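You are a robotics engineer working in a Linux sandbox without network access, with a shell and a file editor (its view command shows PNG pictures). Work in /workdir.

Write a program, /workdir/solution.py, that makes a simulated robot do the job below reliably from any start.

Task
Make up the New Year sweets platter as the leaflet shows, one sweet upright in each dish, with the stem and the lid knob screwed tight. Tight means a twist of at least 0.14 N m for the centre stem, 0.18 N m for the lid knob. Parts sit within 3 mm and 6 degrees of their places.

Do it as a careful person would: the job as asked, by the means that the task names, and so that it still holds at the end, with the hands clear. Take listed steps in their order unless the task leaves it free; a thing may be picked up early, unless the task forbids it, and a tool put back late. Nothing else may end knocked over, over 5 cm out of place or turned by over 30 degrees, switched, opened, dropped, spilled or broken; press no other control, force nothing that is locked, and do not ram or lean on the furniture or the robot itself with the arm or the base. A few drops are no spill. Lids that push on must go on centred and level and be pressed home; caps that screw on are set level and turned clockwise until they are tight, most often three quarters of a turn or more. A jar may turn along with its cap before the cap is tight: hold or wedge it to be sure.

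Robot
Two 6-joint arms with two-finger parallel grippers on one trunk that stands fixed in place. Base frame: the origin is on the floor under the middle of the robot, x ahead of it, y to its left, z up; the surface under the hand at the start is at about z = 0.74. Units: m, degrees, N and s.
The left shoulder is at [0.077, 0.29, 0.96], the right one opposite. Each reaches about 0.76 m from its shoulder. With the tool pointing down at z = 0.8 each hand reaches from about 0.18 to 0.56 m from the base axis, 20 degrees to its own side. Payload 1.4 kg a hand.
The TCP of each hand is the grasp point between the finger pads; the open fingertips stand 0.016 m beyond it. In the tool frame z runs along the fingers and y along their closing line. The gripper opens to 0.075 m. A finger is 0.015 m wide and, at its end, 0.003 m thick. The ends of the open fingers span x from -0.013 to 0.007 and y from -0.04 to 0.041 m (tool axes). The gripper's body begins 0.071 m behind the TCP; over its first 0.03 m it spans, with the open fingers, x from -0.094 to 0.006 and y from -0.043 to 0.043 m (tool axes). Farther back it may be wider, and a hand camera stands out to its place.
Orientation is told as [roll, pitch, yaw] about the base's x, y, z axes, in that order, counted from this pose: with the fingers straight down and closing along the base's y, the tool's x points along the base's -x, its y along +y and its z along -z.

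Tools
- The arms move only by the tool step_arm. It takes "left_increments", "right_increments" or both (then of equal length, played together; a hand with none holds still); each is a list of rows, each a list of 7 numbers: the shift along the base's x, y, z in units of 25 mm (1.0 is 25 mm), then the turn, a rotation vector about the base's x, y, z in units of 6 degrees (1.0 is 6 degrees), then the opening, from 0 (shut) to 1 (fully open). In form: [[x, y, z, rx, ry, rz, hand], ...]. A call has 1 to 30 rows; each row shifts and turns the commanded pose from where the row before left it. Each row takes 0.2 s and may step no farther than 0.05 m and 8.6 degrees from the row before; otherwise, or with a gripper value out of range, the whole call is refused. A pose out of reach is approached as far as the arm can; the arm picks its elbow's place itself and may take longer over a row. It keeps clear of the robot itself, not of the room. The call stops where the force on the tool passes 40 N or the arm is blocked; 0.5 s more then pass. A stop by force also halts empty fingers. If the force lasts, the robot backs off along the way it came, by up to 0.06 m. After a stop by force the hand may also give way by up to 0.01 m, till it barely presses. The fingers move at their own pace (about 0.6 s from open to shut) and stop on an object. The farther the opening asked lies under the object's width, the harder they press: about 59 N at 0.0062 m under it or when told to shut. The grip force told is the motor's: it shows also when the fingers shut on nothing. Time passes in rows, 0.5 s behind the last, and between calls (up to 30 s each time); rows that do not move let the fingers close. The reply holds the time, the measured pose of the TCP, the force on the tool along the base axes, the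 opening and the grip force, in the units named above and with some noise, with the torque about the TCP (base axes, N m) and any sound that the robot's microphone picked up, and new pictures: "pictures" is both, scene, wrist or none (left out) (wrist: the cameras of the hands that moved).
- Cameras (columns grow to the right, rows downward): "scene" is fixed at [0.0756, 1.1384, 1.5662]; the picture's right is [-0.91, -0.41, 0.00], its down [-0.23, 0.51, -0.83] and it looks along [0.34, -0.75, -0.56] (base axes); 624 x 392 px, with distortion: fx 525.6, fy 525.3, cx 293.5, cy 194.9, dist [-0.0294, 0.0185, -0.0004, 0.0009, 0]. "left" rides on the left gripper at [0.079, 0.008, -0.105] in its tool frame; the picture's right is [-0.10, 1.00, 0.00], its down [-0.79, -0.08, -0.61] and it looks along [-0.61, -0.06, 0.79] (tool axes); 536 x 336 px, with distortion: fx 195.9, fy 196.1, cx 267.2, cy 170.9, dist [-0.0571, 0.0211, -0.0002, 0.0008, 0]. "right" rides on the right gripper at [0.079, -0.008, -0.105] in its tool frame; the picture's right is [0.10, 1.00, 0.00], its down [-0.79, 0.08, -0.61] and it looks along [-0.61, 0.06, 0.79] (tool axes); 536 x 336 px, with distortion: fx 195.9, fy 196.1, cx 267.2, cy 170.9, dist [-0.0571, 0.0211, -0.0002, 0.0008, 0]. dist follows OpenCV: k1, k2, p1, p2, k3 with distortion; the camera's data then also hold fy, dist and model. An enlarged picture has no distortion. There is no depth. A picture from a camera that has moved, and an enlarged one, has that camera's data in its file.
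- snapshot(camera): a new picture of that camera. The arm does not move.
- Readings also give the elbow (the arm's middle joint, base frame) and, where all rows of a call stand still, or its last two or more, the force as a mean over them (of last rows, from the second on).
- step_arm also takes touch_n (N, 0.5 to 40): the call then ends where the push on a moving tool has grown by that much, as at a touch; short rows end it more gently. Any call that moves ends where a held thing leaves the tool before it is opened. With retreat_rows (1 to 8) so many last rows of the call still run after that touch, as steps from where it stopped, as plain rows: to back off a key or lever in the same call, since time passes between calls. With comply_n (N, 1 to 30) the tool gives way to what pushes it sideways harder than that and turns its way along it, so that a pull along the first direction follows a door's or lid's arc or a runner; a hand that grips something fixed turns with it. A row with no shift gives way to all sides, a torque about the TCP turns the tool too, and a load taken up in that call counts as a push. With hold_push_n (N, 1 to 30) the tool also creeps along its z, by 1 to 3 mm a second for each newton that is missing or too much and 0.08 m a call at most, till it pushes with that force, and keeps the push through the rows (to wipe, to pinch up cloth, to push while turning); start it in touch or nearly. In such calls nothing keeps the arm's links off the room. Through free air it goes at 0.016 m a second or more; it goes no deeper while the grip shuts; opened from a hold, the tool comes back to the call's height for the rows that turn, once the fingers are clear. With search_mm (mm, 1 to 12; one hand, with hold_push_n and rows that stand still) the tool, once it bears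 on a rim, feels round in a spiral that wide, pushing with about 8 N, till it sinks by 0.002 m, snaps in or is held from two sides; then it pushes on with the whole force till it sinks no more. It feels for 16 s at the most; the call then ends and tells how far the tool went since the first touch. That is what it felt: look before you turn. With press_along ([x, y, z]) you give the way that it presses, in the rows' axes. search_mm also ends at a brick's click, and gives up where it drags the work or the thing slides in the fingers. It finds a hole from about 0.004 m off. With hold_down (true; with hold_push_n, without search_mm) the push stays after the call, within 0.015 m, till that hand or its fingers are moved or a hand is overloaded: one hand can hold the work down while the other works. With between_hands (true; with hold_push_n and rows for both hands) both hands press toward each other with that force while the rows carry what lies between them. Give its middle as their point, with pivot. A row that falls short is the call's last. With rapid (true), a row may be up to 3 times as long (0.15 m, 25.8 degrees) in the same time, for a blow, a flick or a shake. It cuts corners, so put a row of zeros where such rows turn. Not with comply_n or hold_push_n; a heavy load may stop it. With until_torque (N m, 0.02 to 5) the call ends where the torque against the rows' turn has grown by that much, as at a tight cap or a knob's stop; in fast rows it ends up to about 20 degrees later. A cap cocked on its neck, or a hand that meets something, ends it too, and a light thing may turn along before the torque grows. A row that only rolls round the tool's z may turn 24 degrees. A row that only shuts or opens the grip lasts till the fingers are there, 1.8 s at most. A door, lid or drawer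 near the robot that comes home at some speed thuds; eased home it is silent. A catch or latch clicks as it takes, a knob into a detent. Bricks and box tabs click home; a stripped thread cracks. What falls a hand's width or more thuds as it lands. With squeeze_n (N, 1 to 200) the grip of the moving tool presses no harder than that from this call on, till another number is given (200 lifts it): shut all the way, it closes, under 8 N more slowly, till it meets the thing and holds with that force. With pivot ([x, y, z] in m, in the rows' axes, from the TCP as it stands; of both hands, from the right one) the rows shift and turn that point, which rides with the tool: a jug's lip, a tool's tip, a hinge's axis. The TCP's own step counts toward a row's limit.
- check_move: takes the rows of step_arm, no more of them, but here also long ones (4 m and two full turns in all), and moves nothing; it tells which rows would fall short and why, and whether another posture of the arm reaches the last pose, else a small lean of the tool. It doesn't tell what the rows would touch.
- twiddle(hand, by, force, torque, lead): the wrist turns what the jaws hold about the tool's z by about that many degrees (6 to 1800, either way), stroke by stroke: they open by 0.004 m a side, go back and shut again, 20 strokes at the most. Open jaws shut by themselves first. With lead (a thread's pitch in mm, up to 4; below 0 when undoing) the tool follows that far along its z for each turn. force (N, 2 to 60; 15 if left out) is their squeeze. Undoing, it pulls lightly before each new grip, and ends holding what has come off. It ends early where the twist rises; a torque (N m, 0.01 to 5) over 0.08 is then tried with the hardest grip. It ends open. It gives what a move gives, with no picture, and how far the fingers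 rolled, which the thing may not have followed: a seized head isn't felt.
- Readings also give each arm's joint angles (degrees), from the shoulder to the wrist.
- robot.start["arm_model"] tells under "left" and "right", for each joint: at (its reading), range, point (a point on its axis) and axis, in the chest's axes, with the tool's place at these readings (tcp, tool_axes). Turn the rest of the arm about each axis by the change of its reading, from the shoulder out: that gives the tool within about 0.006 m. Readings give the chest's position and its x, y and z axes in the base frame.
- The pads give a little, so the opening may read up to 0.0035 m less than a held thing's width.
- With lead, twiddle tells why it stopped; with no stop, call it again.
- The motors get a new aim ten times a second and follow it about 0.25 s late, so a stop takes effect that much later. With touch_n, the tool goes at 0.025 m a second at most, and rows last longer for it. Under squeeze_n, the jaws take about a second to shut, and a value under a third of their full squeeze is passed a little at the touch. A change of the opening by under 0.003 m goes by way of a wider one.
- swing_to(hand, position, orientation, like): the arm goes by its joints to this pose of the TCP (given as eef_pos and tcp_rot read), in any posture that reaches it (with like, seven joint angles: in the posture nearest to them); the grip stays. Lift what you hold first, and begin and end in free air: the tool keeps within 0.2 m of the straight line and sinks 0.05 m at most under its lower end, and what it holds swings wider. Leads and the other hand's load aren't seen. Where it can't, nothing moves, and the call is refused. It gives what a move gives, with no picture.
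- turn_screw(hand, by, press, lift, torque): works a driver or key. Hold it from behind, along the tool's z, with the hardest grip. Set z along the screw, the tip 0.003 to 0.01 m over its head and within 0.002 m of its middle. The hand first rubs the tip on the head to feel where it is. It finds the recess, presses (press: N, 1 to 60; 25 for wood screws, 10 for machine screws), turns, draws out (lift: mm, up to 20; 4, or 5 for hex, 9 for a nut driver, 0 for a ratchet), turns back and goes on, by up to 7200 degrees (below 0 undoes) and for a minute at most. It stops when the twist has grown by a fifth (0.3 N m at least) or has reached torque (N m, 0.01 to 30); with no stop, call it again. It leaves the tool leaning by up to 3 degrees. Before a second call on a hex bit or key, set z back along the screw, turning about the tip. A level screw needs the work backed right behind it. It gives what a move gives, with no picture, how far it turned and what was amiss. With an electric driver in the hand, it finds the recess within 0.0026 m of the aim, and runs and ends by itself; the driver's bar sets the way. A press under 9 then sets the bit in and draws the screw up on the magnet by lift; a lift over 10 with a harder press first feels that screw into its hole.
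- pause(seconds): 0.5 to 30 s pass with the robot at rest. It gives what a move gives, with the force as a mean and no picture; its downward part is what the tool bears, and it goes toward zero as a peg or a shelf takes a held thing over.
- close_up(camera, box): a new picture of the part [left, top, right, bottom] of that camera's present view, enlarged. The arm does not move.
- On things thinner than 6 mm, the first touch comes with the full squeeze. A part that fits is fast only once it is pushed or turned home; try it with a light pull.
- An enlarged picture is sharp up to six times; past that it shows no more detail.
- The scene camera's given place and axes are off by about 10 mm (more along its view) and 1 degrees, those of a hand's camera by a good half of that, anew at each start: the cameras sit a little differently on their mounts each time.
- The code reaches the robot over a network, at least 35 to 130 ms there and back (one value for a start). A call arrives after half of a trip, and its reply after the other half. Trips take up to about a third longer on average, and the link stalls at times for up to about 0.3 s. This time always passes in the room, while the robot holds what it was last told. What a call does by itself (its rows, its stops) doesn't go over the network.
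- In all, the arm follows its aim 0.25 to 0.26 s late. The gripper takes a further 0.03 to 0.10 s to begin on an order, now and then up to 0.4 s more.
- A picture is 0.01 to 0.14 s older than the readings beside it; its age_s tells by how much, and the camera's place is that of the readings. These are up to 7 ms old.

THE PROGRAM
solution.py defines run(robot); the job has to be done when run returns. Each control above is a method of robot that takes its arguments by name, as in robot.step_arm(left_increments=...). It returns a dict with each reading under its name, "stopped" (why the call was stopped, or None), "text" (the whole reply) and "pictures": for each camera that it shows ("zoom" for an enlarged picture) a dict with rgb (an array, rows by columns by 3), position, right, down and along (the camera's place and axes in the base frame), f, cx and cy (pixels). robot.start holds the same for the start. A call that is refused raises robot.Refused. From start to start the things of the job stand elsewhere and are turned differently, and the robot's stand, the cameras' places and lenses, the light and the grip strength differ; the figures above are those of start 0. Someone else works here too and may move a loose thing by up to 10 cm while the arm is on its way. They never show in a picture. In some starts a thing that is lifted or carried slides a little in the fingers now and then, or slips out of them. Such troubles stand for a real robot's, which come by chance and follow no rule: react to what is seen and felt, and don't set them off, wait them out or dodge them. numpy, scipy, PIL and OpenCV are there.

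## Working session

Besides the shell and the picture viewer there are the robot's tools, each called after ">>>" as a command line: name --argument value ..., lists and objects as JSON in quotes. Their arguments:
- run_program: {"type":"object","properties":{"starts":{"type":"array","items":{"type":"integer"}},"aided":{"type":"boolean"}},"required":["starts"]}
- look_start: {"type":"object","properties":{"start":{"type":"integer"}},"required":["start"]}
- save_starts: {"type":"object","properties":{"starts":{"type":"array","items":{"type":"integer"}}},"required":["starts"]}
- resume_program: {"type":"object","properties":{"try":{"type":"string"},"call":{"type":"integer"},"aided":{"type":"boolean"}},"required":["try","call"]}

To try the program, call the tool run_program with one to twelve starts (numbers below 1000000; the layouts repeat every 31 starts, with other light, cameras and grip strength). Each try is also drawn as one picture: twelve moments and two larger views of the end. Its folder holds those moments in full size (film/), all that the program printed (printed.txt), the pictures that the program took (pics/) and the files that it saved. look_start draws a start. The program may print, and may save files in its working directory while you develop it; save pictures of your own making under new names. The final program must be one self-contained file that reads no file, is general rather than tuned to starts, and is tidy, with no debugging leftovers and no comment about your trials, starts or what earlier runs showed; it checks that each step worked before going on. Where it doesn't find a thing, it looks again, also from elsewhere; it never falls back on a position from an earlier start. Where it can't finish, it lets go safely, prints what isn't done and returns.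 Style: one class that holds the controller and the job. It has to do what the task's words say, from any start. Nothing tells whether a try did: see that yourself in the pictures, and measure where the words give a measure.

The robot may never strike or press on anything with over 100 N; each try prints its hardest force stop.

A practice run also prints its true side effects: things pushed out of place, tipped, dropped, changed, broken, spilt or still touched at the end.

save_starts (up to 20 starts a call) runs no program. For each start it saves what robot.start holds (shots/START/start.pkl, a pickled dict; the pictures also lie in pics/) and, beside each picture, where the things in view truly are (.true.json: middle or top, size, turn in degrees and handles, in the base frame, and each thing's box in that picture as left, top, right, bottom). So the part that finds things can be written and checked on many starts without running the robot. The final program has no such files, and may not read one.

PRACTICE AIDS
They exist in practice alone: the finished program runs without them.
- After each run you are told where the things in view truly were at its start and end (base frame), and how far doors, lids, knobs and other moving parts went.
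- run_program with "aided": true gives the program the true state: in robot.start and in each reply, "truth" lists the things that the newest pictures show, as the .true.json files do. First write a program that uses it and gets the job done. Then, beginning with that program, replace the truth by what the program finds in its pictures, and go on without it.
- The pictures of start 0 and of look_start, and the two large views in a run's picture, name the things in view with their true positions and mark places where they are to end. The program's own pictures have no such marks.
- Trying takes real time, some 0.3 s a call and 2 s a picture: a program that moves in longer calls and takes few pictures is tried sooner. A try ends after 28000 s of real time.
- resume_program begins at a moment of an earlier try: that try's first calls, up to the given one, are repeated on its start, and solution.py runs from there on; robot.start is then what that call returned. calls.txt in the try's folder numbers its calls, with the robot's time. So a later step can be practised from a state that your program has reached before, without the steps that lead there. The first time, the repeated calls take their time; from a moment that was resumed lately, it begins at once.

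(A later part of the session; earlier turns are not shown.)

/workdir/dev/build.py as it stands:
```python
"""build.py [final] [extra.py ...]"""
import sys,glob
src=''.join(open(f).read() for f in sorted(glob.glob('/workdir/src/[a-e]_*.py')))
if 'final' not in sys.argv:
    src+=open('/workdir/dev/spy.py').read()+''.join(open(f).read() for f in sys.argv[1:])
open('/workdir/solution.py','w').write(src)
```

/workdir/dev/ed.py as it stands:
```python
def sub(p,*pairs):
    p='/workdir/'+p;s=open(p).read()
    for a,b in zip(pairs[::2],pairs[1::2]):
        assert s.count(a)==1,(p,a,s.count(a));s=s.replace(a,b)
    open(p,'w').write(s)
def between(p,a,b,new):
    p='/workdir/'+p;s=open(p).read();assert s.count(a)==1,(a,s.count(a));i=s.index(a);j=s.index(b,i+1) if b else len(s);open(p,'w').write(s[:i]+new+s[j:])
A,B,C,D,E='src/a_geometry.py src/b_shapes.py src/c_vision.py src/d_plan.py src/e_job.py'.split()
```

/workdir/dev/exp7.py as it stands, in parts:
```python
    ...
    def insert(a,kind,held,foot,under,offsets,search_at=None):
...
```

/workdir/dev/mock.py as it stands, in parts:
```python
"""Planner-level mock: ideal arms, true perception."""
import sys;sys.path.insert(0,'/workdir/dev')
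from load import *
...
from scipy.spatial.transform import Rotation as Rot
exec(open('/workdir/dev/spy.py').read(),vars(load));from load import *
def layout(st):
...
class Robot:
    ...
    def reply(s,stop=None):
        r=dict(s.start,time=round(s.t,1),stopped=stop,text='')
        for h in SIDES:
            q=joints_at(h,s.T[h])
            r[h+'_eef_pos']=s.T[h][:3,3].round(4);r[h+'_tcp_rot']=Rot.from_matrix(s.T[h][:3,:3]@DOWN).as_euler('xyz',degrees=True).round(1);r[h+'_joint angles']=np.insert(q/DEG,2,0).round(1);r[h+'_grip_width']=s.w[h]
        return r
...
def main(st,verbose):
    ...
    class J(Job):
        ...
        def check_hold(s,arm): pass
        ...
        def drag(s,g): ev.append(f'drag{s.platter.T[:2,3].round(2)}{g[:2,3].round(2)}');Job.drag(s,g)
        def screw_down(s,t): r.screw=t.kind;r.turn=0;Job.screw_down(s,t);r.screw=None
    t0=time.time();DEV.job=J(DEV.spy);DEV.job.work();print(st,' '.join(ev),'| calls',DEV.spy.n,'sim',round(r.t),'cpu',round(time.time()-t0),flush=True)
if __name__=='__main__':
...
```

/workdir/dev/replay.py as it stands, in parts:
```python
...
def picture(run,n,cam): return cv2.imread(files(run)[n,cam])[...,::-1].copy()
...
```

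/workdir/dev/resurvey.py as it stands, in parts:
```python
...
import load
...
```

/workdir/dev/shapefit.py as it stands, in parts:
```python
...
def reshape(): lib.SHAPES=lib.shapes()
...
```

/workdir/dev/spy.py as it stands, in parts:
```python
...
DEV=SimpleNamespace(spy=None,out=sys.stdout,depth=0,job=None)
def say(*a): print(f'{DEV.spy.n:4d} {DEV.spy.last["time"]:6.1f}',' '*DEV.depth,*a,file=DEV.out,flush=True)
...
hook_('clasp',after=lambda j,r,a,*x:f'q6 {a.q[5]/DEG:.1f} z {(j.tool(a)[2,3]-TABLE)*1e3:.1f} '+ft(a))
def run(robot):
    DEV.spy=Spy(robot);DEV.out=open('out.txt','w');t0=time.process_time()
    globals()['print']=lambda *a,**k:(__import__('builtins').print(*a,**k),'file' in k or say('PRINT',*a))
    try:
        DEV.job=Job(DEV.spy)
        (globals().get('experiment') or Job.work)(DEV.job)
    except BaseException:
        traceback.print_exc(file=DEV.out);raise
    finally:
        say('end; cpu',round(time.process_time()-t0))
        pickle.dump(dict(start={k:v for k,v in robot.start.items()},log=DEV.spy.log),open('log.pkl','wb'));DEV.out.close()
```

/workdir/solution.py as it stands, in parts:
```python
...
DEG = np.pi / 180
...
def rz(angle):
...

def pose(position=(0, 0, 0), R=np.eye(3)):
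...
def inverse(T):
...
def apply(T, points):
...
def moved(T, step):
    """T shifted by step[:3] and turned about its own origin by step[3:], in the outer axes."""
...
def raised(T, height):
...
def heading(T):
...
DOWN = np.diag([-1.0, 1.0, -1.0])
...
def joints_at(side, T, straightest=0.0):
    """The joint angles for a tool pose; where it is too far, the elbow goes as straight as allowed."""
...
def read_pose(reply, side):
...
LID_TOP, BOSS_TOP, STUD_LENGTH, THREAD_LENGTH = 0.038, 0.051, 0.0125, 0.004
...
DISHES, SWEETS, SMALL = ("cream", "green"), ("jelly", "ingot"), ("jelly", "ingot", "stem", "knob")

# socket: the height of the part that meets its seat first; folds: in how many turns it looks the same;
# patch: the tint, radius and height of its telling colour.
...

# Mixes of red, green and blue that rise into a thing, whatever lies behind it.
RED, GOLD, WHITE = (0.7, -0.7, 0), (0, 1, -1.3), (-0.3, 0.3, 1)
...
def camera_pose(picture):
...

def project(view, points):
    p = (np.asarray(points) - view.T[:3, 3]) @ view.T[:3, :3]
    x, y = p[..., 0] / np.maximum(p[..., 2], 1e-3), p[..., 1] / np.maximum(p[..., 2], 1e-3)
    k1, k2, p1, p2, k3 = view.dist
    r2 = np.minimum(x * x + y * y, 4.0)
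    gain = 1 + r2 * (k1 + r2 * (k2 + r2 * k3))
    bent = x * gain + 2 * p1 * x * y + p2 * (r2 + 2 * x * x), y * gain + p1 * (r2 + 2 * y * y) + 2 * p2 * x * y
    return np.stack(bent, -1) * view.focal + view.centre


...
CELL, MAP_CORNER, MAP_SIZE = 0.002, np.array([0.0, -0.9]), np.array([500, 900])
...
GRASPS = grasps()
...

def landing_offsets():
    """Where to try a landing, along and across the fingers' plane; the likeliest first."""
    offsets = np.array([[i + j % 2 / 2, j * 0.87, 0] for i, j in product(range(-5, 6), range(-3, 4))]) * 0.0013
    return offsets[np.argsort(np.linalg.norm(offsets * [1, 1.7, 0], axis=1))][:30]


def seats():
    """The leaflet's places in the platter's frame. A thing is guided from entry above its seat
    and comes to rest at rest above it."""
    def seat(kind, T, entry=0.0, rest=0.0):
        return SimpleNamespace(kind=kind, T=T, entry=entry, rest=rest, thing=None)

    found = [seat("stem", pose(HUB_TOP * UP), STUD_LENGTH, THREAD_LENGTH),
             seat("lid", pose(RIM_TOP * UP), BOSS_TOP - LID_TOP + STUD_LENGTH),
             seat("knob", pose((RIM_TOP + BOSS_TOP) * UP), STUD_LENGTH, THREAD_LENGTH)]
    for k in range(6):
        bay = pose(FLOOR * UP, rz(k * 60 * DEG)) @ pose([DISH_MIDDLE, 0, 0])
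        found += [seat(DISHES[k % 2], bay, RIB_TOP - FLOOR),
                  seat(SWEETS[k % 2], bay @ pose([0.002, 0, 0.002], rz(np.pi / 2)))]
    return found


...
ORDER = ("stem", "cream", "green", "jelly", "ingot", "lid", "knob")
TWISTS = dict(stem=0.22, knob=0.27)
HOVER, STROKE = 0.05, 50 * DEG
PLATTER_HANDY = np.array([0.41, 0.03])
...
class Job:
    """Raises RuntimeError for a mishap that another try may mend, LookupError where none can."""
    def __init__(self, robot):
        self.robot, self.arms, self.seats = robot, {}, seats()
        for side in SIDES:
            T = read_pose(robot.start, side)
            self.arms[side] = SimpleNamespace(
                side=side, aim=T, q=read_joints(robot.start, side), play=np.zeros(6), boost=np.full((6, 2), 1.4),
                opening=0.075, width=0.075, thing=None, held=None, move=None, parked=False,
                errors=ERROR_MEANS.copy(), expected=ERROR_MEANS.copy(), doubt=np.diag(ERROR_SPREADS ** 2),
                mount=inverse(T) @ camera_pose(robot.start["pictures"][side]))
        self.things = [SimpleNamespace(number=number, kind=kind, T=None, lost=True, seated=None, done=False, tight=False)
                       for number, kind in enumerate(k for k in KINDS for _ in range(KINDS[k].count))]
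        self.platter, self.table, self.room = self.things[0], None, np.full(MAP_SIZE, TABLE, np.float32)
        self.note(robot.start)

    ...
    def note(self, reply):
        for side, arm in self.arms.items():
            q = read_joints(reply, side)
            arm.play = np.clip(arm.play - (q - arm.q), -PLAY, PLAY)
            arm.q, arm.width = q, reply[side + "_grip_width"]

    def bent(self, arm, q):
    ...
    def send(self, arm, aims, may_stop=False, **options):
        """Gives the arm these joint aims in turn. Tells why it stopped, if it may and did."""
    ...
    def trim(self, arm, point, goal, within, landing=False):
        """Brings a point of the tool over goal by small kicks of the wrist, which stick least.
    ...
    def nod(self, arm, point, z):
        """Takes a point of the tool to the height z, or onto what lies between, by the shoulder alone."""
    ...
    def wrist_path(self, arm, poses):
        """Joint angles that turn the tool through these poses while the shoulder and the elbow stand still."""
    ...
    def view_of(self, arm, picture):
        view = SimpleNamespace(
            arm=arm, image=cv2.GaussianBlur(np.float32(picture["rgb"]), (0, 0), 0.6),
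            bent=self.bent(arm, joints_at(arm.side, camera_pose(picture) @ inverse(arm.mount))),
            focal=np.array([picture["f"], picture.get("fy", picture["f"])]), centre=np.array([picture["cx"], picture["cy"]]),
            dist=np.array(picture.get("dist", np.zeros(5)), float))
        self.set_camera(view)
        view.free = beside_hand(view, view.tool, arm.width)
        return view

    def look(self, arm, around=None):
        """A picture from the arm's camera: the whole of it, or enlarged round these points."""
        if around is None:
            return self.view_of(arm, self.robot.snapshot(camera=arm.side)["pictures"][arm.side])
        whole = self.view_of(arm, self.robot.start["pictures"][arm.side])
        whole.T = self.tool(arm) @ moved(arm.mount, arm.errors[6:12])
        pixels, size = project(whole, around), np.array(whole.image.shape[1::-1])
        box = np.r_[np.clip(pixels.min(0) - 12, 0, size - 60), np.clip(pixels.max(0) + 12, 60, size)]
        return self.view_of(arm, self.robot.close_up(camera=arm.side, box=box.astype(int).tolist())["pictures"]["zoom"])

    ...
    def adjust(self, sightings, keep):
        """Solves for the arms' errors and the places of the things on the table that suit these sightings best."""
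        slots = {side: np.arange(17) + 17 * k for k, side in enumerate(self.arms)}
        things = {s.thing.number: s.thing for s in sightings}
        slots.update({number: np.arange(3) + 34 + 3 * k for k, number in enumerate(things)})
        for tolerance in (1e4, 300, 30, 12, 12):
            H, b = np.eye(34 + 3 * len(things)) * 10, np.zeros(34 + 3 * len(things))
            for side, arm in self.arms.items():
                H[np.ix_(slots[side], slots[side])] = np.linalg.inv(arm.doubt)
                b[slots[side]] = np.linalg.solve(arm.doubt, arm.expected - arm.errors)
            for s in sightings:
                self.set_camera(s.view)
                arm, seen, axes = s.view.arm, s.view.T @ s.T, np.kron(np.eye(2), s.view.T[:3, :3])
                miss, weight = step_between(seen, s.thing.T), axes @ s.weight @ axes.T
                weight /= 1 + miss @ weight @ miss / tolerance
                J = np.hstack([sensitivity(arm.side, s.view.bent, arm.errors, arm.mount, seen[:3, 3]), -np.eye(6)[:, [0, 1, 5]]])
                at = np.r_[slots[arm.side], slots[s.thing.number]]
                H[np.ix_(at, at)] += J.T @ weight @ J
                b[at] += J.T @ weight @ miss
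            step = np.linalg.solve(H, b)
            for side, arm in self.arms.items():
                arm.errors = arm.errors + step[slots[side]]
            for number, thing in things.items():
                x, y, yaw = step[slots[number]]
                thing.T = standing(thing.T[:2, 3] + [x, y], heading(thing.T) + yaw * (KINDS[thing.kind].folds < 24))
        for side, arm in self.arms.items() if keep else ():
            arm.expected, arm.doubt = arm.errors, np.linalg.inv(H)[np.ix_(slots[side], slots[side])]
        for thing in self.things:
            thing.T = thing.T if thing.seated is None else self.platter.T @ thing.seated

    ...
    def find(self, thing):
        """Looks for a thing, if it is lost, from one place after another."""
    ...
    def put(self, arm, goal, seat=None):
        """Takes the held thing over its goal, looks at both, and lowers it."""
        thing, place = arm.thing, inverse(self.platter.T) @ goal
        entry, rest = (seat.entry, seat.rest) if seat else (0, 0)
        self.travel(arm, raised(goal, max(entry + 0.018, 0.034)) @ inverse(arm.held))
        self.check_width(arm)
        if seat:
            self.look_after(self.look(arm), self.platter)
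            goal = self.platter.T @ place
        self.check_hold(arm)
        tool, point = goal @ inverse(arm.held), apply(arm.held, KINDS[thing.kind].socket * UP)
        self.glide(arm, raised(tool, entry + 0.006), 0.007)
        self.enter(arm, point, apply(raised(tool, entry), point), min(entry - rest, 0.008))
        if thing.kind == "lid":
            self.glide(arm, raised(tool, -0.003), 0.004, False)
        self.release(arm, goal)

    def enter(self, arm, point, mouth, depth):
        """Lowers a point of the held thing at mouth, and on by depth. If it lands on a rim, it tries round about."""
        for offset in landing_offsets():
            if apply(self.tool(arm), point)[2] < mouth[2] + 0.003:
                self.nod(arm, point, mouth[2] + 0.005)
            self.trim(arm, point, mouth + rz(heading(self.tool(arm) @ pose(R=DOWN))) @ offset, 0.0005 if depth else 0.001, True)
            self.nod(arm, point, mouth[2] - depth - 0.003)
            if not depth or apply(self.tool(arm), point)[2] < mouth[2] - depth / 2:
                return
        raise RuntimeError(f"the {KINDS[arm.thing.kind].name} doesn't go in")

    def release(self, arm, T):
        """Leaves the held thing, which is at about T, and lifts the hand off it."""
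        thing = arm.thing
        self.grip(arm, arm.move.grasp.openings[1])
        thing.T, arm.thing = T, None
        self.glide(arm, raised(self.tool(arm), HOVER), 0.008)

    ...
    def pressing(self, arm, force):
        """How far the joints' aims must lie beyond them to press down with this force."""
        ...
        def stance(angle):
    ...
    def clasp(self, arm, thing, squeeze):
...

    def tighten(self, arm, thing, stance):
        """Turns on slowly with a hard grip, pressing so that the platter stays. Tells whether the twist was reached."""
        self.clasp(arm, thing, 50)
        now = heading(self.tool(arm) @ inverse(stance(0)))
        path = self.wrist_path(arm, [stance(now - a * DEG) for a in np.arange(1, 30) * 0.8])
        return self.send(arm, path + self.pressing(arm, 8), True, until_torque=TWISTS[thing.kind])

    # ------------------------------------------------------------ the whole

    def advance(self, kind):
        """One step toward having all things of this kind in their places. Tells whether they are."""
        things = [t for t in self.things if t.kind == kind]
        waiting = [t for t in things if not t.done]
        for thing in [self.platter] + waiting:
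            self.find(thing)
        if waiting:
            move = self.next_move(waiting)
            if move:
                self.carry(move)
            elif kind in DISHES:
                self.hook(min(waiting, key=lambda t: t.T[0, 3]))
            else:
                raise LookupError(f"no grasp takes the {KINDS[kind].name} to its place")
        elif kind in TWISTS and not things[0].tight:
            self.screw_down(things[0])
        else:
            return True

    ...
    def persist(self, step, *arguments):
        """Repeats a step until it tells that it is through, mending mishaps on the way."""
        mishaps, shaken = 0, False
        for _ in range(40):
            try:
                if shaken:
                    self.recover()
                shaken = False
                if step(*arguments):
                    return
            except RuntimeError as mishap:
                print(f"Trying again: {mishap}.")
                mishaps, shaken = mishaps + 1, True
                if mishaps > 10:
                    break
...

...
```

```bash
cd /workdir && cat > tmp/p1.py <<'E'
import sys;sys.path.insert(0,'/workdir/dev')
from ed import *
sub(E,"arm.mount, seen[:3, 3]), -np.eye(6)","arm.mount, s.thing.T[:3, 3]), -np.eye(6)",
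'TWISTS = dict(stem=0.22, knob=0.27)\n','TWISTS = dict(stem=0.40, knob=0.44)  # as read, which includes some 0.15 N m of the wrist\'s friction\n',
"opening=0.075, width=0.075, thing=None,","opening=0.075, width=0.075, twist=0.0, thing=None,",
'''                mount=inverse(T) @ camera_pose(robot.start["pictures"][side]))''',
'''                mount=inverse(T) @ camera_pose(picture), lens=lens_of(picture))''',
'''            T = read_pose(robot.start, side)
''','''            T, picture = read_pose(robot.start, side), robot.start["pictures"][side]
''',
'arm.q, arm.width = q, reply[side + "_grip_width"]','arm.q, arm.width, arm.twist = q, reply[side + "_grip_width"], reply[side + "_ft_torque"][2]',
'''            bent=self.bent(arm, joints_at(arm.side, camera_pose(picture) @ inverse(arm.mount))),
            focal=np.array([picture["f"], picture.get("fy", picture["f"])]), centre=np.array([picture["cx"], picture["cy"]]),
            dist=np.array(picture.get("dist", np.zeros(5)), float))
''','''            bent=self.bent(arm, joints_at(arm.side, camera_pose(picture) @ inverse(arm.mount))), **lens_of(picture))
''',
'''        whole = self.view_of(arm, self.robot.start["pictures"][arm.side])
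        whole.T = self.tool(arm) @ moved(arm.mount, arm.errors[6:12])
        pixels, size = project(whole, around), np.array(whole.image.shape[1::-1])
        box = np.r_[np.clip(pixels.min(0) - 12, 0, size - 60), np.clip(pixels.max(0) + 12, 60, size)]
''','''        whole = SimpleNamespace(T=self.tool(arm) @ moved(arm.mount, arm.errors[6:12]), **arm.lens)
        pixels = project(whole, around)
        box = np.r_[np.clip(pixels.min(0) - 12, 0, whole.size - 60), np.clip(pixels.max(0) + 12, 60, whole.size)]
''',
'''        for thing in [self.platter] + waiting:
            self.find(thing)
''','',
'''                shaken = False
                if step(*arguments):''','''                shaken = False
                for thing in self.things if self.table is not None else ():
                    self.find(thing)
                if step(*arguments):''',
'''        self.enter(arm, point, apply(raised(tool, entry), point), min(entry - rest, 0.008))
''','''        self.enter(arm, point, apply(raised(tool, entry), point), min(entry - rest, 0.008), KINDS[thing.kind].leeway)
''',
'''        self.check_hold(arm)
        tool, point =''','''        self.check_hold(arm)
        goal = goal @ pose([0.001 * bool(seat and thing.kind in DISHES), 0, 0])
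        tool, point =''')
between(E,"    def enter(","    def release(",'''    def enter(self, arm, point, mouth, depth, leeway):
        """Lowers a point of the held thing at mouth, and on by depth. It goes in if it is less than about leeway
        off. While it lands on a rim, it tries the likeliest place that its landings have not ruled out."""
        offsets = np.mgrid[-0.007:0.0071:0.0002, -0.005:0.0051:0.0002, 0:1].reshape(3, -1).T
        odds = (1 + np.square(offsets / [0.0045, 0.003, 1]).sum(1)) ** -3
        places = mouth + offsets @ rz(heading(self.tool(arm) @ pose(R=DOWN))).T
        for _ in range(int(0.04 / leeway)):
            for _ in range(3):
                if apply(self.tool(arm), point)[2] < mouth[2] + 0.0035:
                    self.nod(arm, point, mouth[2] + 0.006)
            self.trim(arm, point, places[odds.argmax()], 0.7 * leeway if depth else 0.001, True)
            self.nod(arm, point, mouth[2] - depth - 0.003)
            landed = apply(self.tool(arm), point)
            if not depth or landed[2] < mouth[2] - depth / 2:
                return
            odds *= 1 - 0.93 * np.exp(-(np.linalg.norm((places - landed)[:, :2], axis=1) / (1.3 * leeway)) ** 3)
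        raise RuntimeError(f"the {KINDS[arm.thing.kind].name} doesn't go in")

''')
between(E,"    def tighten(","    # ------------------------------------------------------------ the whole",'''    def tighten(self, arm, thing, stance):
        """Turns on in steps with a hard grip, pressing so that the platter stays. Tells whether it got tight."""
        self.clasp(arm, thing, 50)
        now, turn = heading(self.tool(arm) @ inverse(stance(0))), 0
        path = self.wrist_path(arm, [stance(now - a * DEG) for a in np.arange(0, 36, 0.5)]) + self.pressing(arm, 8)
        while turn < len(path):
            self.send(arm, [path[turn]] * 2)
            if turn and arm.twist > TWISTS[thing.kind]:
                return True
            turn += int(np.clip(16 * (TWISTS[thing.kind] - arm.twist), 0, 5)) + 1
        return False

''')
sub(C,"def project(view","""def lens_of(picture):
    return dict(focal=np.array([picture["f"], picture.get("fy", picture["f"])]),
                centre=np.array([picture["cx"], picture["cy"]]), size=np.array(picture["rgb"].shape[1::-1]),
                dist=np.array(picture.get("dist", np.zeros(5)), float))


def project(view""")
between(D,"def landing_offsets","def seats","")
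between(B,"# socket:","# Mixes of",'''# socket: the height of the part that meets its seat first; leeway: how far off it may land and still go in;
# folds: in how many turns it looks the same; patch: the tint, radius and height of its telling colour.
KINDS = {key: SimpleNamespace(name=name, count=count, radius=radius, socket=socket, leeway=leeway, folds=folds,
                              patch=patch)
         for key, name, count, radius, socket, leeway, folds, patch in [
    ("platter", "platter", 1, 0.119, 0, 0.003, 6, ("red", 0.11, 0.01)),
    ("stem", "centre stem", 1, 0.013, 0, 0.0009, 24, ("gold", 0.014, 0.022)),
    ("cream", "cream dish", 3, 0.058, 0, 0.0014, 1, ("pale", 0.04, 0.015)),
    ("green", "green dish", 3, 0.058, 0, 0.0014, 1, ("green", 0.04, 0.015)),
    ("jelly", "jelly cup", 3, 0.022, 0, 0.003, 24, ("gold", 0.018, 0.025)),
    ("ingot", "chocolate ingot", 3, 0.024, 0, 0.003, 2, ("gold", 0.018, 0.016)),
    ("lid", "lid", 1, 0.118, LID_TOP, 0.0015, 24, ("red", 0.014, 0.046)),
    ("knob", "lid knob", 1, 0.014, 0, 0.0009, 24, ("gold", 0.014, 0.013))]}

''')
sub('dev/spy.py',"def run(robot):","""class Cap(BaseException): pass
DEV.mishaps=0;DEV.states={};DEV.max_mishaps=5;DEV.max_time=1900
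_rec=Job.recover
def rec_(j):
    DEV.mishaps+=1
    if DEV.mishaps>DEV.max_mishaps: raise Cap()
    _rec(j)
Job.recover=rec_
def checkpoint(name):
    f=getattr(Job,name)
    def g(j,*a):
        if DEV.spy.last['time']>DEV.max_time: raise Cap()
        S={k:v for k,v in vars(j).items() if k not in('robot','room')};S['room_z']=zlib.compress(j.room.tobytes())
        DEV.states[DEV.spy.n]=(name,a,pickle.dumps(S));say('==',name,*a);return f(j,*a)
    setattr(Job,name,g)
import zlib,base64
checkpoint('advance');checkpoint('draw_platter')
def restored(state):
    name,a,S=state;S=pickle.loads(S);j=Job.__new__(Job);j.room=np.frombuffer(zlib.decompress(S.pop('room_z')),np.float32).reshape(MAP_SIZE).copy();vars(j).update(S);j.robot=DEV.spy
    for arm in j.arms.values():
        for m in [arm.move] if arm.move else []: m.grasp=min(GRASPS[m.thing.kind],key=lambda g:np.abs(g.tool-m.grasp.tool).sum())
    j.survey=lambda:True
    if name=='advance': j.draw_platter=lambda:True
    return j
def run(robot):""",
"DEV.job=Job(DEV.spy)","DEV.job=restored(pickle.loads(zlib.decompress(base64.b64decode(STATE)))) if 'STATE' in globals() else Job(DEV.spy)",
"    except BaseException:\n","    except Cap: print('CAPPED')\n    except BaseException:\n",
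"log=DEV.spy.log),open","log=DEV.spy.log,states=DEV.states),open")
open('/workdir/dev/resume.py','w').write('''"""resume.py RUN CALL: appends that checkpoint to solution.py (build first)."""
import sys,pickle,zlib,base64
S=pickle.load(open(f'/workdir/runs/{sys.argv[1]}/log.pkl','rb'))['states']
if len(sys.argv)<3: print({n:(s[0],s[1]) for n,s in S.items()})
else: open('/workdir/solution.py','a').write('\\nSTATE=%r\\n'%base64.b64encode(zlib.compress(pickle.dumps(S[int(sys.argv[2])]))))
''')
sub('dev/mock.py',"r[h+'_grip_width']=s.w[h]","r[h+'_grip_width']=s.w[h];r[h+'_ft_torque']=[0,0,.5]","Job.screw_down(s,t);r.screw=None","Job.screw_down(s,t);r.screw=None\n    DEV.max_time=1e9")
E
python3 tmp/p1.py && python3 dev/build.py && (python3 dev/mock.py 0 2>&1 | tail -3 &  python3 dev/resurvey.py 016_start0 | tail -20; wait)
```

```text
The platter is made up.
0 jeL*0.1 jeR*0.1 drag[0.55 0.02][0.43 0.03] stR0.4 crL0.5 crL0.4 crL0.7 grL0.1 grL0.6 grL*1.5 grL1.1 jeL0.1 jeR0.1 jeR0.1 inL0.6 inR0.2 inR0.2 liR0.3 knR0.1 | calls 343 sim 726 cpu 20
  38   66.8  make_out -> 
      platter#0 [550.8 29.8 0.0 y0] err mm [-1.2  7.8] z 0.0 yaw 0.2 tilt est 0.0 true 0
      stem#1 [632.4 -151.4 0.0 y-0] err mm [2.4 7.6] z 0.0 yaw 0.0 tilt est 0.0 true 0
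      cream#2 [518.1 244.5 0.0 y176] err mm [-3.9  9.5] z 0.0 yaw 0.8 tilt est 0.0 true 0
      cream#3 [392.7 231.5 0.0 y80] err mm [-4.3  7.5] z 0.0 yaw 0.1 tilt est 0.0 true 0
      cream#4 [639.1 227.8 0.0 y-168] err mm [-3.9 10.8] z 0.0 yaw 0.3 tilt est 0.0 true 0
      green#5 [383.4 349.7 0.0 y101] err mm [-4.6  7.7] z 0.0 yaw 0.8 tilt est 0.0 true 0
      green#6 [719.1 395.9 0.0 y178] err mm [-3.9 11.9] z 0.0 yaw 0.2 tilt est 0.0 true 0
      green#7 [508.3 504.1 0.0 y0] err mm [-5.7  9.1] z 0.0 yaw 0.3 tilt est 0.0 true 0
      jelly#8 [364.9 -59.5 0.0 y-0] err mm [-1.1  4.5] z 0.0 yaw 0.0 tilt est 0.0 true 0
      jelly#9 [380.0 -196.8 0.0 y-0] err mm [0.  4.2] z 0.0 yaw 0.0 tilt est 0.0 true 0
      jelly#10 [391.4 98.0 0.0 y0] err mm [-2.6  8. ] z 0.0 yaw 0.0 tilt est 0.0 true 0
      ingot#11 [438.5 -131.1 0.0 y3] err mm [0.5 5.9] z 0.0 yaw 0.8 tilt est 0.0 true 0
      ingot#12 [400.3 -287.8 0.0 y-21] err mm [1.3 4.2] z 0.0 yaw -0.7 tilt est 0.0 true 0
      ingot#13 [368.3 -401.1 0.0 y101] err mm [2.3 3.9] z 0.0 yaw 1.8 tilt est 0.0 true 0
      lid#14 [639.1 -360.3 0.0 y0] err mm [5.1 6.7] z 0.0 yaw 0.0 tilt est 0.0 true 0
      knob#15 [397.7 -463.6 0.0 y-0] err mm [3.7 4.4] z 0.0 yaw 0.0 tilt est 0.0 true 0
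      left [ 0.2  0.5 -0.9  2.6  3.4 -2.1] [-6.2  4.5  2.9] [-0.31 -0.4   0.18] [ 0.8 -1.3 -6.5] [-0.   -1.35]
      right [ 0.8 -0.6  0.3 -0.4  0.8 -0.8] [-4.1  4.8 10.2] [ 0.53 -0.56 -0.37] [-0.8  1.3 -4.6] [ 0.17 -0.94]
016_start0 73
```

>>> run_program --starts '[0,3,4,8,12,17]' --aided true

```text
start 0: the program ran to its end; ended at 1967 s after 1338 calls; force stops 0; side effects: ny cream2 is still touched; picture: runs/017_start0/film.png
truly, at the start (base frame, m): round platter middle [0.552, 0.022, 0.752], turned -90.0 degrees; cream petal dish middle [0.397, 0.224, 0.752], turned -10.0 degrees; jelly cup middle [0.394, 0.09, 0.756], turned -176.0 degrees; green petal dish middle [0.388, 0.342, 0.752], turned 10.0 degrees; chocolate ingot middle [0.438, -0.137, 0.755], turned 2.0 degrees; cream petal dish middle [0.522, 0.235, 0.752], turned 85.0 degrees; jelly cup middle [0.366, -0.064, 0.756], turned -170.0 degrees; green petal dish middle [0.514, 0.495, 0.752], turned -90.0 degrees; chocolate ingot middle [0.366, -0.405, 0.755], turned 99.0 degrees; cream petal dish middle [0.643, 0.217, 0.752], turned 102.0 degrees; jelly cup middle [0.38, -0.201, 0.756], turned 128.0 degrees; green petal dish middle [0.723, 0.384, 0.752], turned 88.0 degrees; chocolate ingot middle [0.399, -0.292, 0.755], turned 160.0 degrees; platter lid middle [0.634, -0.367, 0.766], turned -165.0 degrees; centre stem middle [0.63, -0.159, 0.774], turned -93.0 degrees; lid knob middle [0.394, -0.468, 0.753], turned -107.0 degrees
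truly, at the end (base frame, m): round platter middle [0.439, 0.021, 0.752], turned -95.0 degrees; cream petal dish middle [0.506, 0.017, 0.758], turned -94.0 degrees; jelly cup middle [0.453, 0.303, 0.756], turned -146.0 degrees; green petal dish middle [0.449, 0.395, 0.752], turned 8.0 degrees; chocolate ingot middle [0.437, -0.14, 0.755], turned 3.0 degrees; cream petal dish middle [0.409, 0.082, 0.758], turned 26.0 degrees; jelly cup middle [0.358, -0.131, 0.756], turned 175.0 degrees; green petal dish middle [0.514, 0.495, 0.752], turned -90.0 degrees; chocolate ingot middle [0.366, -0.405, 0.755], turned 99.0 degrees; cream petal dish middle [0.407, -0.037, 0.768], turned 152.0 degrees; jelly cup middle [0.38, -0.201, 0.756], turned 128.0 degrees; green petal dish middle [0.723, 0.384, 0.752], turned 88.0 degrees; chocolate ingot middle [0.399, -0.292, 0.755], turned 160.0 degrees; platter lid middle [0.634, -0.367, 0.766], turned -165.0 degrees; centre stem middle [0.439, 0.021, 0.786], turned -69.0 degrees; lid knob middle [0.394, -0.468, 0.753], turned -107.0 degrees
Trying again: the cream dish doesn't go in.
Trying again: the cream dish doesn't go in.
Trying again: the cream dish has been moved.
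Trying again: the cream dish doesn't go in.
Trying again: the cream dish doesn't go in.
Trying again: the cream dish doesn't go in.
CAPPED

start 3: the program ran to its end; ended at 588 s after 333 calls; force stops 0; side effects: none; picture: runs/017_start3/film.png
truly, at the start (base frame, m): round platter middle [0.447, -0.031, 0.752], turned -91.0 degrees; cream petal dish middle [0.302, 0.204, 0.752], turned 179.0 degrees; jelly cup middle [0.261, 0.049, 0.756], turned -29.0 degrees; green petal dish middle [0.285, 0.341, 0.752], turned 166.0 degrees; chocolate ingot middle [0.248, -0.042, 0.755], turned -91.0 degrees; cream petal dish middle [0.447, 0.21, 0.752], turned 90.0 degrees; jelly cup middle [0.261, -0.178, 0.756], turned -152.0 degrees; green petal dish middle [0.418, 0.355, 0.752], turned 90.0 degrees; chocolate ingot middle [0.333, -0.544, 0.755], turned -76.0 degrees; cream petal dish middle [0.555, 0.175, 0.752], turned 90.0 degrees; jelly cup middle [0.28, -0.272, 0.756], turned -127.0 degrees; green petal dish middle [0.575, 0.365, 0.752], turned 139.0 degrees; chocolate ingot middle [0.294, -0.358, 0.755], turned 21.0 degrees; platter lid middle [0.465, -0.365, 0.766], turned -90.0 degrees; centre stem middle [0.679, -0.304, 0.774], turned 123.0 degrees; lid knob middle [0.304, -0.416, 0.753], turned 174.0 degrees
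truly, at the end (base frame, m): round platter middle [0.425, 0.011, 0.752], turned -90.0 degrees; cream petal dish middle [0.302, 0.204, 0.752], turned 179.0 degrees; jelly cup middle [0.261, 0.049, 0.756], turned -29.0 degrees; green petal dish middle [0.285, 0.341, 0.752], turned 166.0 degrees; chocolate ingot middle [0.248, -0.042, 0.755], turned -91.0 degrees; cream petal dish middle [0.447, 0.21, 0.752], turned 90.0 degrees; jelly cup middle [0.261, -0.178, 0.756], turned -152.0 degrees; green petal dish middle [0.418, 0.355, 0.752], turned 90.0 degrees; chocolate ingot middle [0.333, -0.544, 0.755], turned -76.0 degrees; cream petal dish middle [0.555, 0.175, 0.752], turned 90.0 degrees; jelly cup middle [0.28, -0.272, 0.756], turned -127.0 degrees; green petal dish middle [0.575, 0.365, 0.752], turned 139.0 degrees; chocolate ingot middle [0.294, -0.358, 0.755], turned 21.0 degrees; platter lid middle [0.465, -0.365, 0.766], turned -90.0 degrees; centre stem middle [0.386, -0.057, 0.758], turned 17.0 degrees; lid knob middle [0.304, -0.416, 0.753], turned 174.0 degrees
Trying again: the centre stem is not where it was.
Giving up: a centre stem is not to be found.
Not done: centre stem, cream dish, cream dish, cream dish, green dish, green dish, green dish, jelly cup, jelly cup, jelly cup, chocolate ingot, chocolate ingot, chocolate ingot, lid, lid knob.

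start 4: the program ran to its end; ended at 1452 s after 905 calls; force stops 0; side effects: none; picture: runs/017_start4/film.png
truly, at the start (base frame, m): round platter middle [0.605, 0.01, 0.752], turned -90.0 degrees; cream petal dish middle [0.453, 0.223, 0.752], turned 10.0 degrees; jelly cup middle [0.415, 0.125, 0.756], turned -67.0 degrees; green petal dish middle [0.462, 0.468, 0.752], turned 101.0 degrees; chocolate ingot middle [0.436, 0.051, 0.755], turned 73.0 degrees; cream petal dish middle [0.572, 0.22, 0.752], turned 92.0 degrees; jelly cup middle [0.44, -0.022, 0.756], turned -81.0 degrees; green petal dish middle [0.591, 0.367, 0.752], turned -103.0 degrees; chocolate ingot middle [0.492, -0.187, 0.755], turned -52.0 degrees; cream petal dish middle [0.695, 0.221, 0.752], turned 93.0 degrees; jelly cup middle [0.492, -0.3, 0.756], turned 98.0 degrees; green petal dish middle [0.735, 0.392, 0.752], turned -41.0 degrees; chocolate ingot middle [0.46, -0.432, 0.755], turned 55.0 degrees; platter lid middle [0.677, -0.364, 0.766], turned -104.0 degrees; centre stem middle [0.553, -0.142, 0.774], turned 103.0 degrees; lid knob middle [0.386, -0.227, 0.753], turned -87.0 degrees
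truly, at the end (base frame, m): round platter middle [0.473, 0.034, 0.752], turned -96.0 degrees; cream petal dish middle [0.538, 0.027, 0.758], turned -96.0 degrees; jelly cup middle [0.544, 0.029, 0.766], turned -103.0 degrees; green petal dish middle [0.512, 0.089, 0.758], turned -36.0 degrees; chocolate ingot middle [0.493, 0.314, 0.755], turned -179.0 degrees; cream petal dish middle [0.446, 0.096, 0.758], turned 23.0 degrees; jelly cup middle [0.39, -0.124, 0.756], turned -85.0 degrees; green petal dish middle [0.408, 0.045, 0.764], turned 82.0 degrees; chocolate ingot middle [0.492, -0.187, 0.755], turned -52.0 degrees; cream petal dish middle [0.432, -0.02, 0.758], turned 144.0 degrees; jelly cup middle [0.492, -0.3, 0.756], turned 98.0 degrees; green petal dish middle [0.5, -0.028, 0.758], turned -156.0 degrees; chocolate ingot middle [0.46, -0.432, 0.755], turned 55.0 degrees; platter lid middle [0.677, -0.364, 0.766], turned -104.0 degrees; centre stem middle [0.473, 0.034, 0.786], turned 127.0 degrees; lid knob middle [0.386, -0.227, 0.753], turned -87.0 degrees
Trying again: the cream dish doesn't sit in its place.
Trying again: the cream dish doesn't go in.
Trying again: the cream dish doesn't sit in its place.
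Trying again: the jelly cup doesn't sit in its place.
Giving up: no grasp takes the jelly cup to its place.
Not done: jelly cup, jelly cup, jelly cup, chocolate ingot, chocolate ingot, chocolate ingot, lid, lid knob.

start 8: the program ran to its end; ended at 794 s after 438 calls; force stops 2, the hardest at 40 N; side effects: none; picture: runs/017_start8/film.png
truly, at the start (base frame, m): round platter middle [0.555, 0.06, 0.752], turned -90.0 degrees; cream petal dish middle [0.404, 0.273, 0.752], turned -28.0 degrees; jelly cup middle [0.381, 0.156, 0.756], turned 19.0 degrees; green petal dish middle [0.39, 0.416, 0.752], turned -92.0 degrees; chocolate ingot middle [0.376, 0.079, 0.755], turned -130.0 degrees; cream petal dish middle [0.538, 0.283, 0.752], turned 85.0 degrees; jelly cup middle [0.368, -0.049, 0.756], turned 22.0 degrees; green petal dish middle [0.518, 0.426, 0.752], turned 129.0 degrees; chocolate ingot middle [0.584, -0.115, 0.755], turned 172.0 degrees; cream petal dish middle [0.654, 0.343, 0.752], turned -179.0 degrees; jelly cup middle [0.39, -0.462, 0.756], turned 60.0 degrees; green petal dish middle [0.695, 0.505, 0.752], turned -38.0 degrees; chocolate ingot middle [0.357, -0.371, 0.755], turned 58.0 degrees; platter lid middle [0.605, -0.345, 0.766], turned -133.0 degrees; centre stem middle [0.662, -0.117, 0.774], turned -110.0 degrees; lid knob middle [0.441, -0.13, 0.753], turned 46.0 degrees
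truly, at the end (base frame, m): round platter middle [0.443, 0.025, 0.752], turned -92.0 degrees; cream petal dish middle [0.51, 0.021, 0.758], turned -92.0 degrees; jelly cup middle [0.382, 0.182, 0.756], turned 34.0 degrees; green petal dish middle [0.465, 0.332, 0.752], turned -123.0 degrees; chocolate ingot middle [0.457, 0.179, 0.755], turned -180.0 degrees; cream petal dish middle [0.411, 0.084, 0.758], turned 28.0 degrees; jelly cup middle [0.361, -0.133, 0.756], turned 7.0 degrees; green petal dish middle [0.405, 0.403, 0.752], turned 176.0 degrees; chocolate ingot middle [0.584, -0.115, 0.755], turned 172.0 degrees; cream petal dish middle [0.408, -0.03, 0.758], turned 148.0 degrees; jelly cup middle [0.39, -0.462, 0.756], turned 60.0 degrees; green petal dish middle [0.695, 0.505, 0.752], turned -38.0 degrees; chocolate ingot middle [0.357, -0.371, 0.755], turned 58.0 degrees; platter lid middle [0.605, -0.345, 0.766], turned -133.0 degrees; centre stem middle [0.443, 0.025, 0.786], turned -80.0 degrees; lid knob middle [0.441, -0.13, 0.753], turned 46.0 degrees
Trying again: the cream dish doesn't sit in its place.
Trying again: stopped in row 1 (left hand): the force on the tool passed its limit at 40 N (the readings are from after the stop); the commanded pose is now the measured one.
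Trying again: the green dish is not where it was.
Trying again: stopped in row 7 (left hand): the force on the tool passed its limit at 40 N (the readings are from after the stop); the commanded pose is now the measured one.
Trying again: the fingers don't get down to the green dish.
Trying again: the green dish is not where it was.
CAPPED

start 12: the program ran to its end; ended at 1478 s after 845 calls; force stops 2, the hardest at 40 N; side effects: none; picture: runs/017_start12/film.png
truly, at the start (base frame, m): round platter middle [0.485, 0.024, 0.752], turned -88.0 degrees; cream petal dish middle [0.304, 0.271, 0.752], turned -80.0 degrees; jelly cup middle [0.307, 0.114, 0.756], turned -2.0 degrees; green petal dish middle [0.358, 0.44, 0.752], turned -178.0 degrees; chocolate ingot middle [0.313, -0.137, 0.755], turned -73.0 degrees; cream petal dish middle [0.457, 0.231, 0.752], turned -69.0 degrees; jelly cup middle [0.32, 0.017, 0.756], turned 3.0 degrees; green petal dish middle [0.509, 0.395, 0.752], turned -103.0 degrees; chocolate ingot middle [0.515, -0.175, 0.755], turned -122.0 degrees; cream petal dish middle [0.605, 0.225, 0.752], turned 90.0 degrees; jelly cup middle [0.294, -0.251, 0.756], turned 59.0 degrees; green petal dish middle [0.7, 0.416, 0.752], turned 86.0 degrees; chocolate ingot middle [0.276, -0.327, 0.755], turned 118.0 degrees; platter lid middle [0.544, -0.369, 0.766], turned -2.0 degrees; centre stem middle [0.45, -0.213, 0.774], turned -143.0 degrees; lid knob middle [0.352, -0.391, 0.753], turned 128.0 degrees
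truly, at the end (base frame, m): round platter middle [0.423, 0.033, 0.752], turned -92.0 degrees; cream petal dish middle [0.391, 0.093, 0.758], turned 28.0 degrees; jelly cup middle [0.285, 0.15, 0.756], turned -2.0 degrees; green petal dish middle [0.356, 0.037, 0.758], turned 88.0 degrees; cream petal dish middle [0.491, 0.032, 0.758], turned -91.0 degrees; green petal dish middle [0.459, 0.09, 0.758], turned -31.0 degrees; chocolate ingot middle [0.515, -0.175, 0.755], turned -122.0 degrees; cream petal dish middle [0.386, -0.023, 0.758], turned 148.0 degrees; jelly cup middle [0.294, -0.251, 0.756], turned 59.0 degrees; green petal dish middle [0.449, -0.028, 0.764], turned -153.0 degrees; chocolate ingot middle [0.276, -0.327, 0.755], turned 118.0 degrees; platter lid middle [0.544, -0.369, 0.766], turned -2.0 degrees; centre stem middle [0.423, 0.033, 0.786], turned -115.0 degrees; lid knob middle [0.352, -0.391, 0.753], turned 128.0 degrees; leaflet middle [0.744, 0.01, 0.873], turned -90.0 degrees
Trying again: stopped in row 2 (right hand): the force on the tool passed its limit at 40 N (the readings are from after the stop); the commanded pose is now the measured one.
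Trying again: stopped in row 6 (right hand): the force on the tool passed its limit at 40 N (the readings are from after the stop); the commanded pose is now the measured one.
Trying again: the green dish doesn't sit in its place.
Trying again: the green dish doesn't sit in its place.
Trying again: the green dish doesn't sit in its place.
Trying again: the green dish doesn't sit in its place.
CAPPED

start 17: the program ran to its end; ended at 707 s after 428 calls; force stops 0; side effects: none; picture: runs/017_start17/film.png
truly, at the start (base frame, m): round platter middle [0.539, 0.094, 0.752], turned -96.0 degrees; cream petal dish middle [0.402, 0.3, 0.752], turned 177.0 degrees; jelly cup middle [0.532, 0.453, 0.756], turned 28.0 degrees; green petal dish middle [0.418, 0.43, 0.752], turned -119.0 degrees; chocolate ingot middle [0.359, 0.065, 0.755], turned -44.0 degrees; cream petal dish middle [0.55, 0.321, 0.752], turned 96.0 degrees; jelly cup middle [0.353, -0.014, 0.756], turned 60.0 degrees; green petal dish middle [0.517, 0.573, 0.752], turned 155.0 degrees; chocolate ingot middle [0.52, -0.082, 0.755], turned -17.0 degrees; cream petal dish middle [0.655, 0.325, 0.752], turned 90.0 degrees; jelly cup middle [0.605, -0.083, 0.756], turned -127.0 degrees; green petal dish middle [0.735, 0.542, 0.752], turned -136.0 degrees; chocolate ingot middle [0.388, -0.204, 0.755], turned -156.0 degrees; platter lid middle [0.583, -0.339, 0.766], turned 3.0 degrees; centre stem middle [0.676, -0.144, 0.774], turned 52.0 degrees; lid knob middle [0.418, -0.366, 0.753], turned -41.0 degrees
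truly, at the end (base frame, m): round platter middle [0.436, 0.035, 0.752], turned -97.0 degrees; cream petal dish middle [0.402, 0.3, 0.752], turned 177.0 degrees; jelly cup middle [0.532, 0.453, 0.756], turned 28.0 degrees; green petal dish middle [0.418, 0.43, 0.752], turned -119.0 degrees; chocolate ingot middle [0.374, 0.212, 0.755], turned -1.0 degrees; cream petal dish middle [0.55, 0.321, 0.752], turned 96.0 degrees; jelly cup middle [0.369, -0.145, 0.756], turned 45.0 degrees; green petal dish middle [0.517, 0.573, 0.752], turned 155.0 degrees; chocolate ingot middle [0.52, -0.082, 0.755], turned -17.0 degrees; cream petal dish middle [0.655, 0.325, 0.752], turned 90.0 degrees; jelly cup middle [0.605, -0.083, 0.756], turned -127.0 degrees; green petal dish middle [0.735, 0.542, 0.752], turned -136.0 degrees; chocolate ingot middle [0.388, -0.204, 0.755], turned -156.0 degrees; platter lid middle [0.583, -0.339, 0.766], turned 3.0 degrees; centre stem middle [0.474, 0.071, 0.758], turned -73.0 degrees; lid knob middle [0.418, -0.366, 0.753], turned -41.0 degrees
Trying again: the centre stem is not where it was.
Trying again: the centre stem has been moved.
Trying again: the centre stem is not where it was.
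Giving up: a centre stem is not to be found.
Not done: centre stem, cream dish, cream dish, cream dish, green dish, green dish, green dish, jelly cup, jelly cup, jelly cup, chocolate ingot, chocolate ingot, chocolate ingot, lid, lid knob.
```

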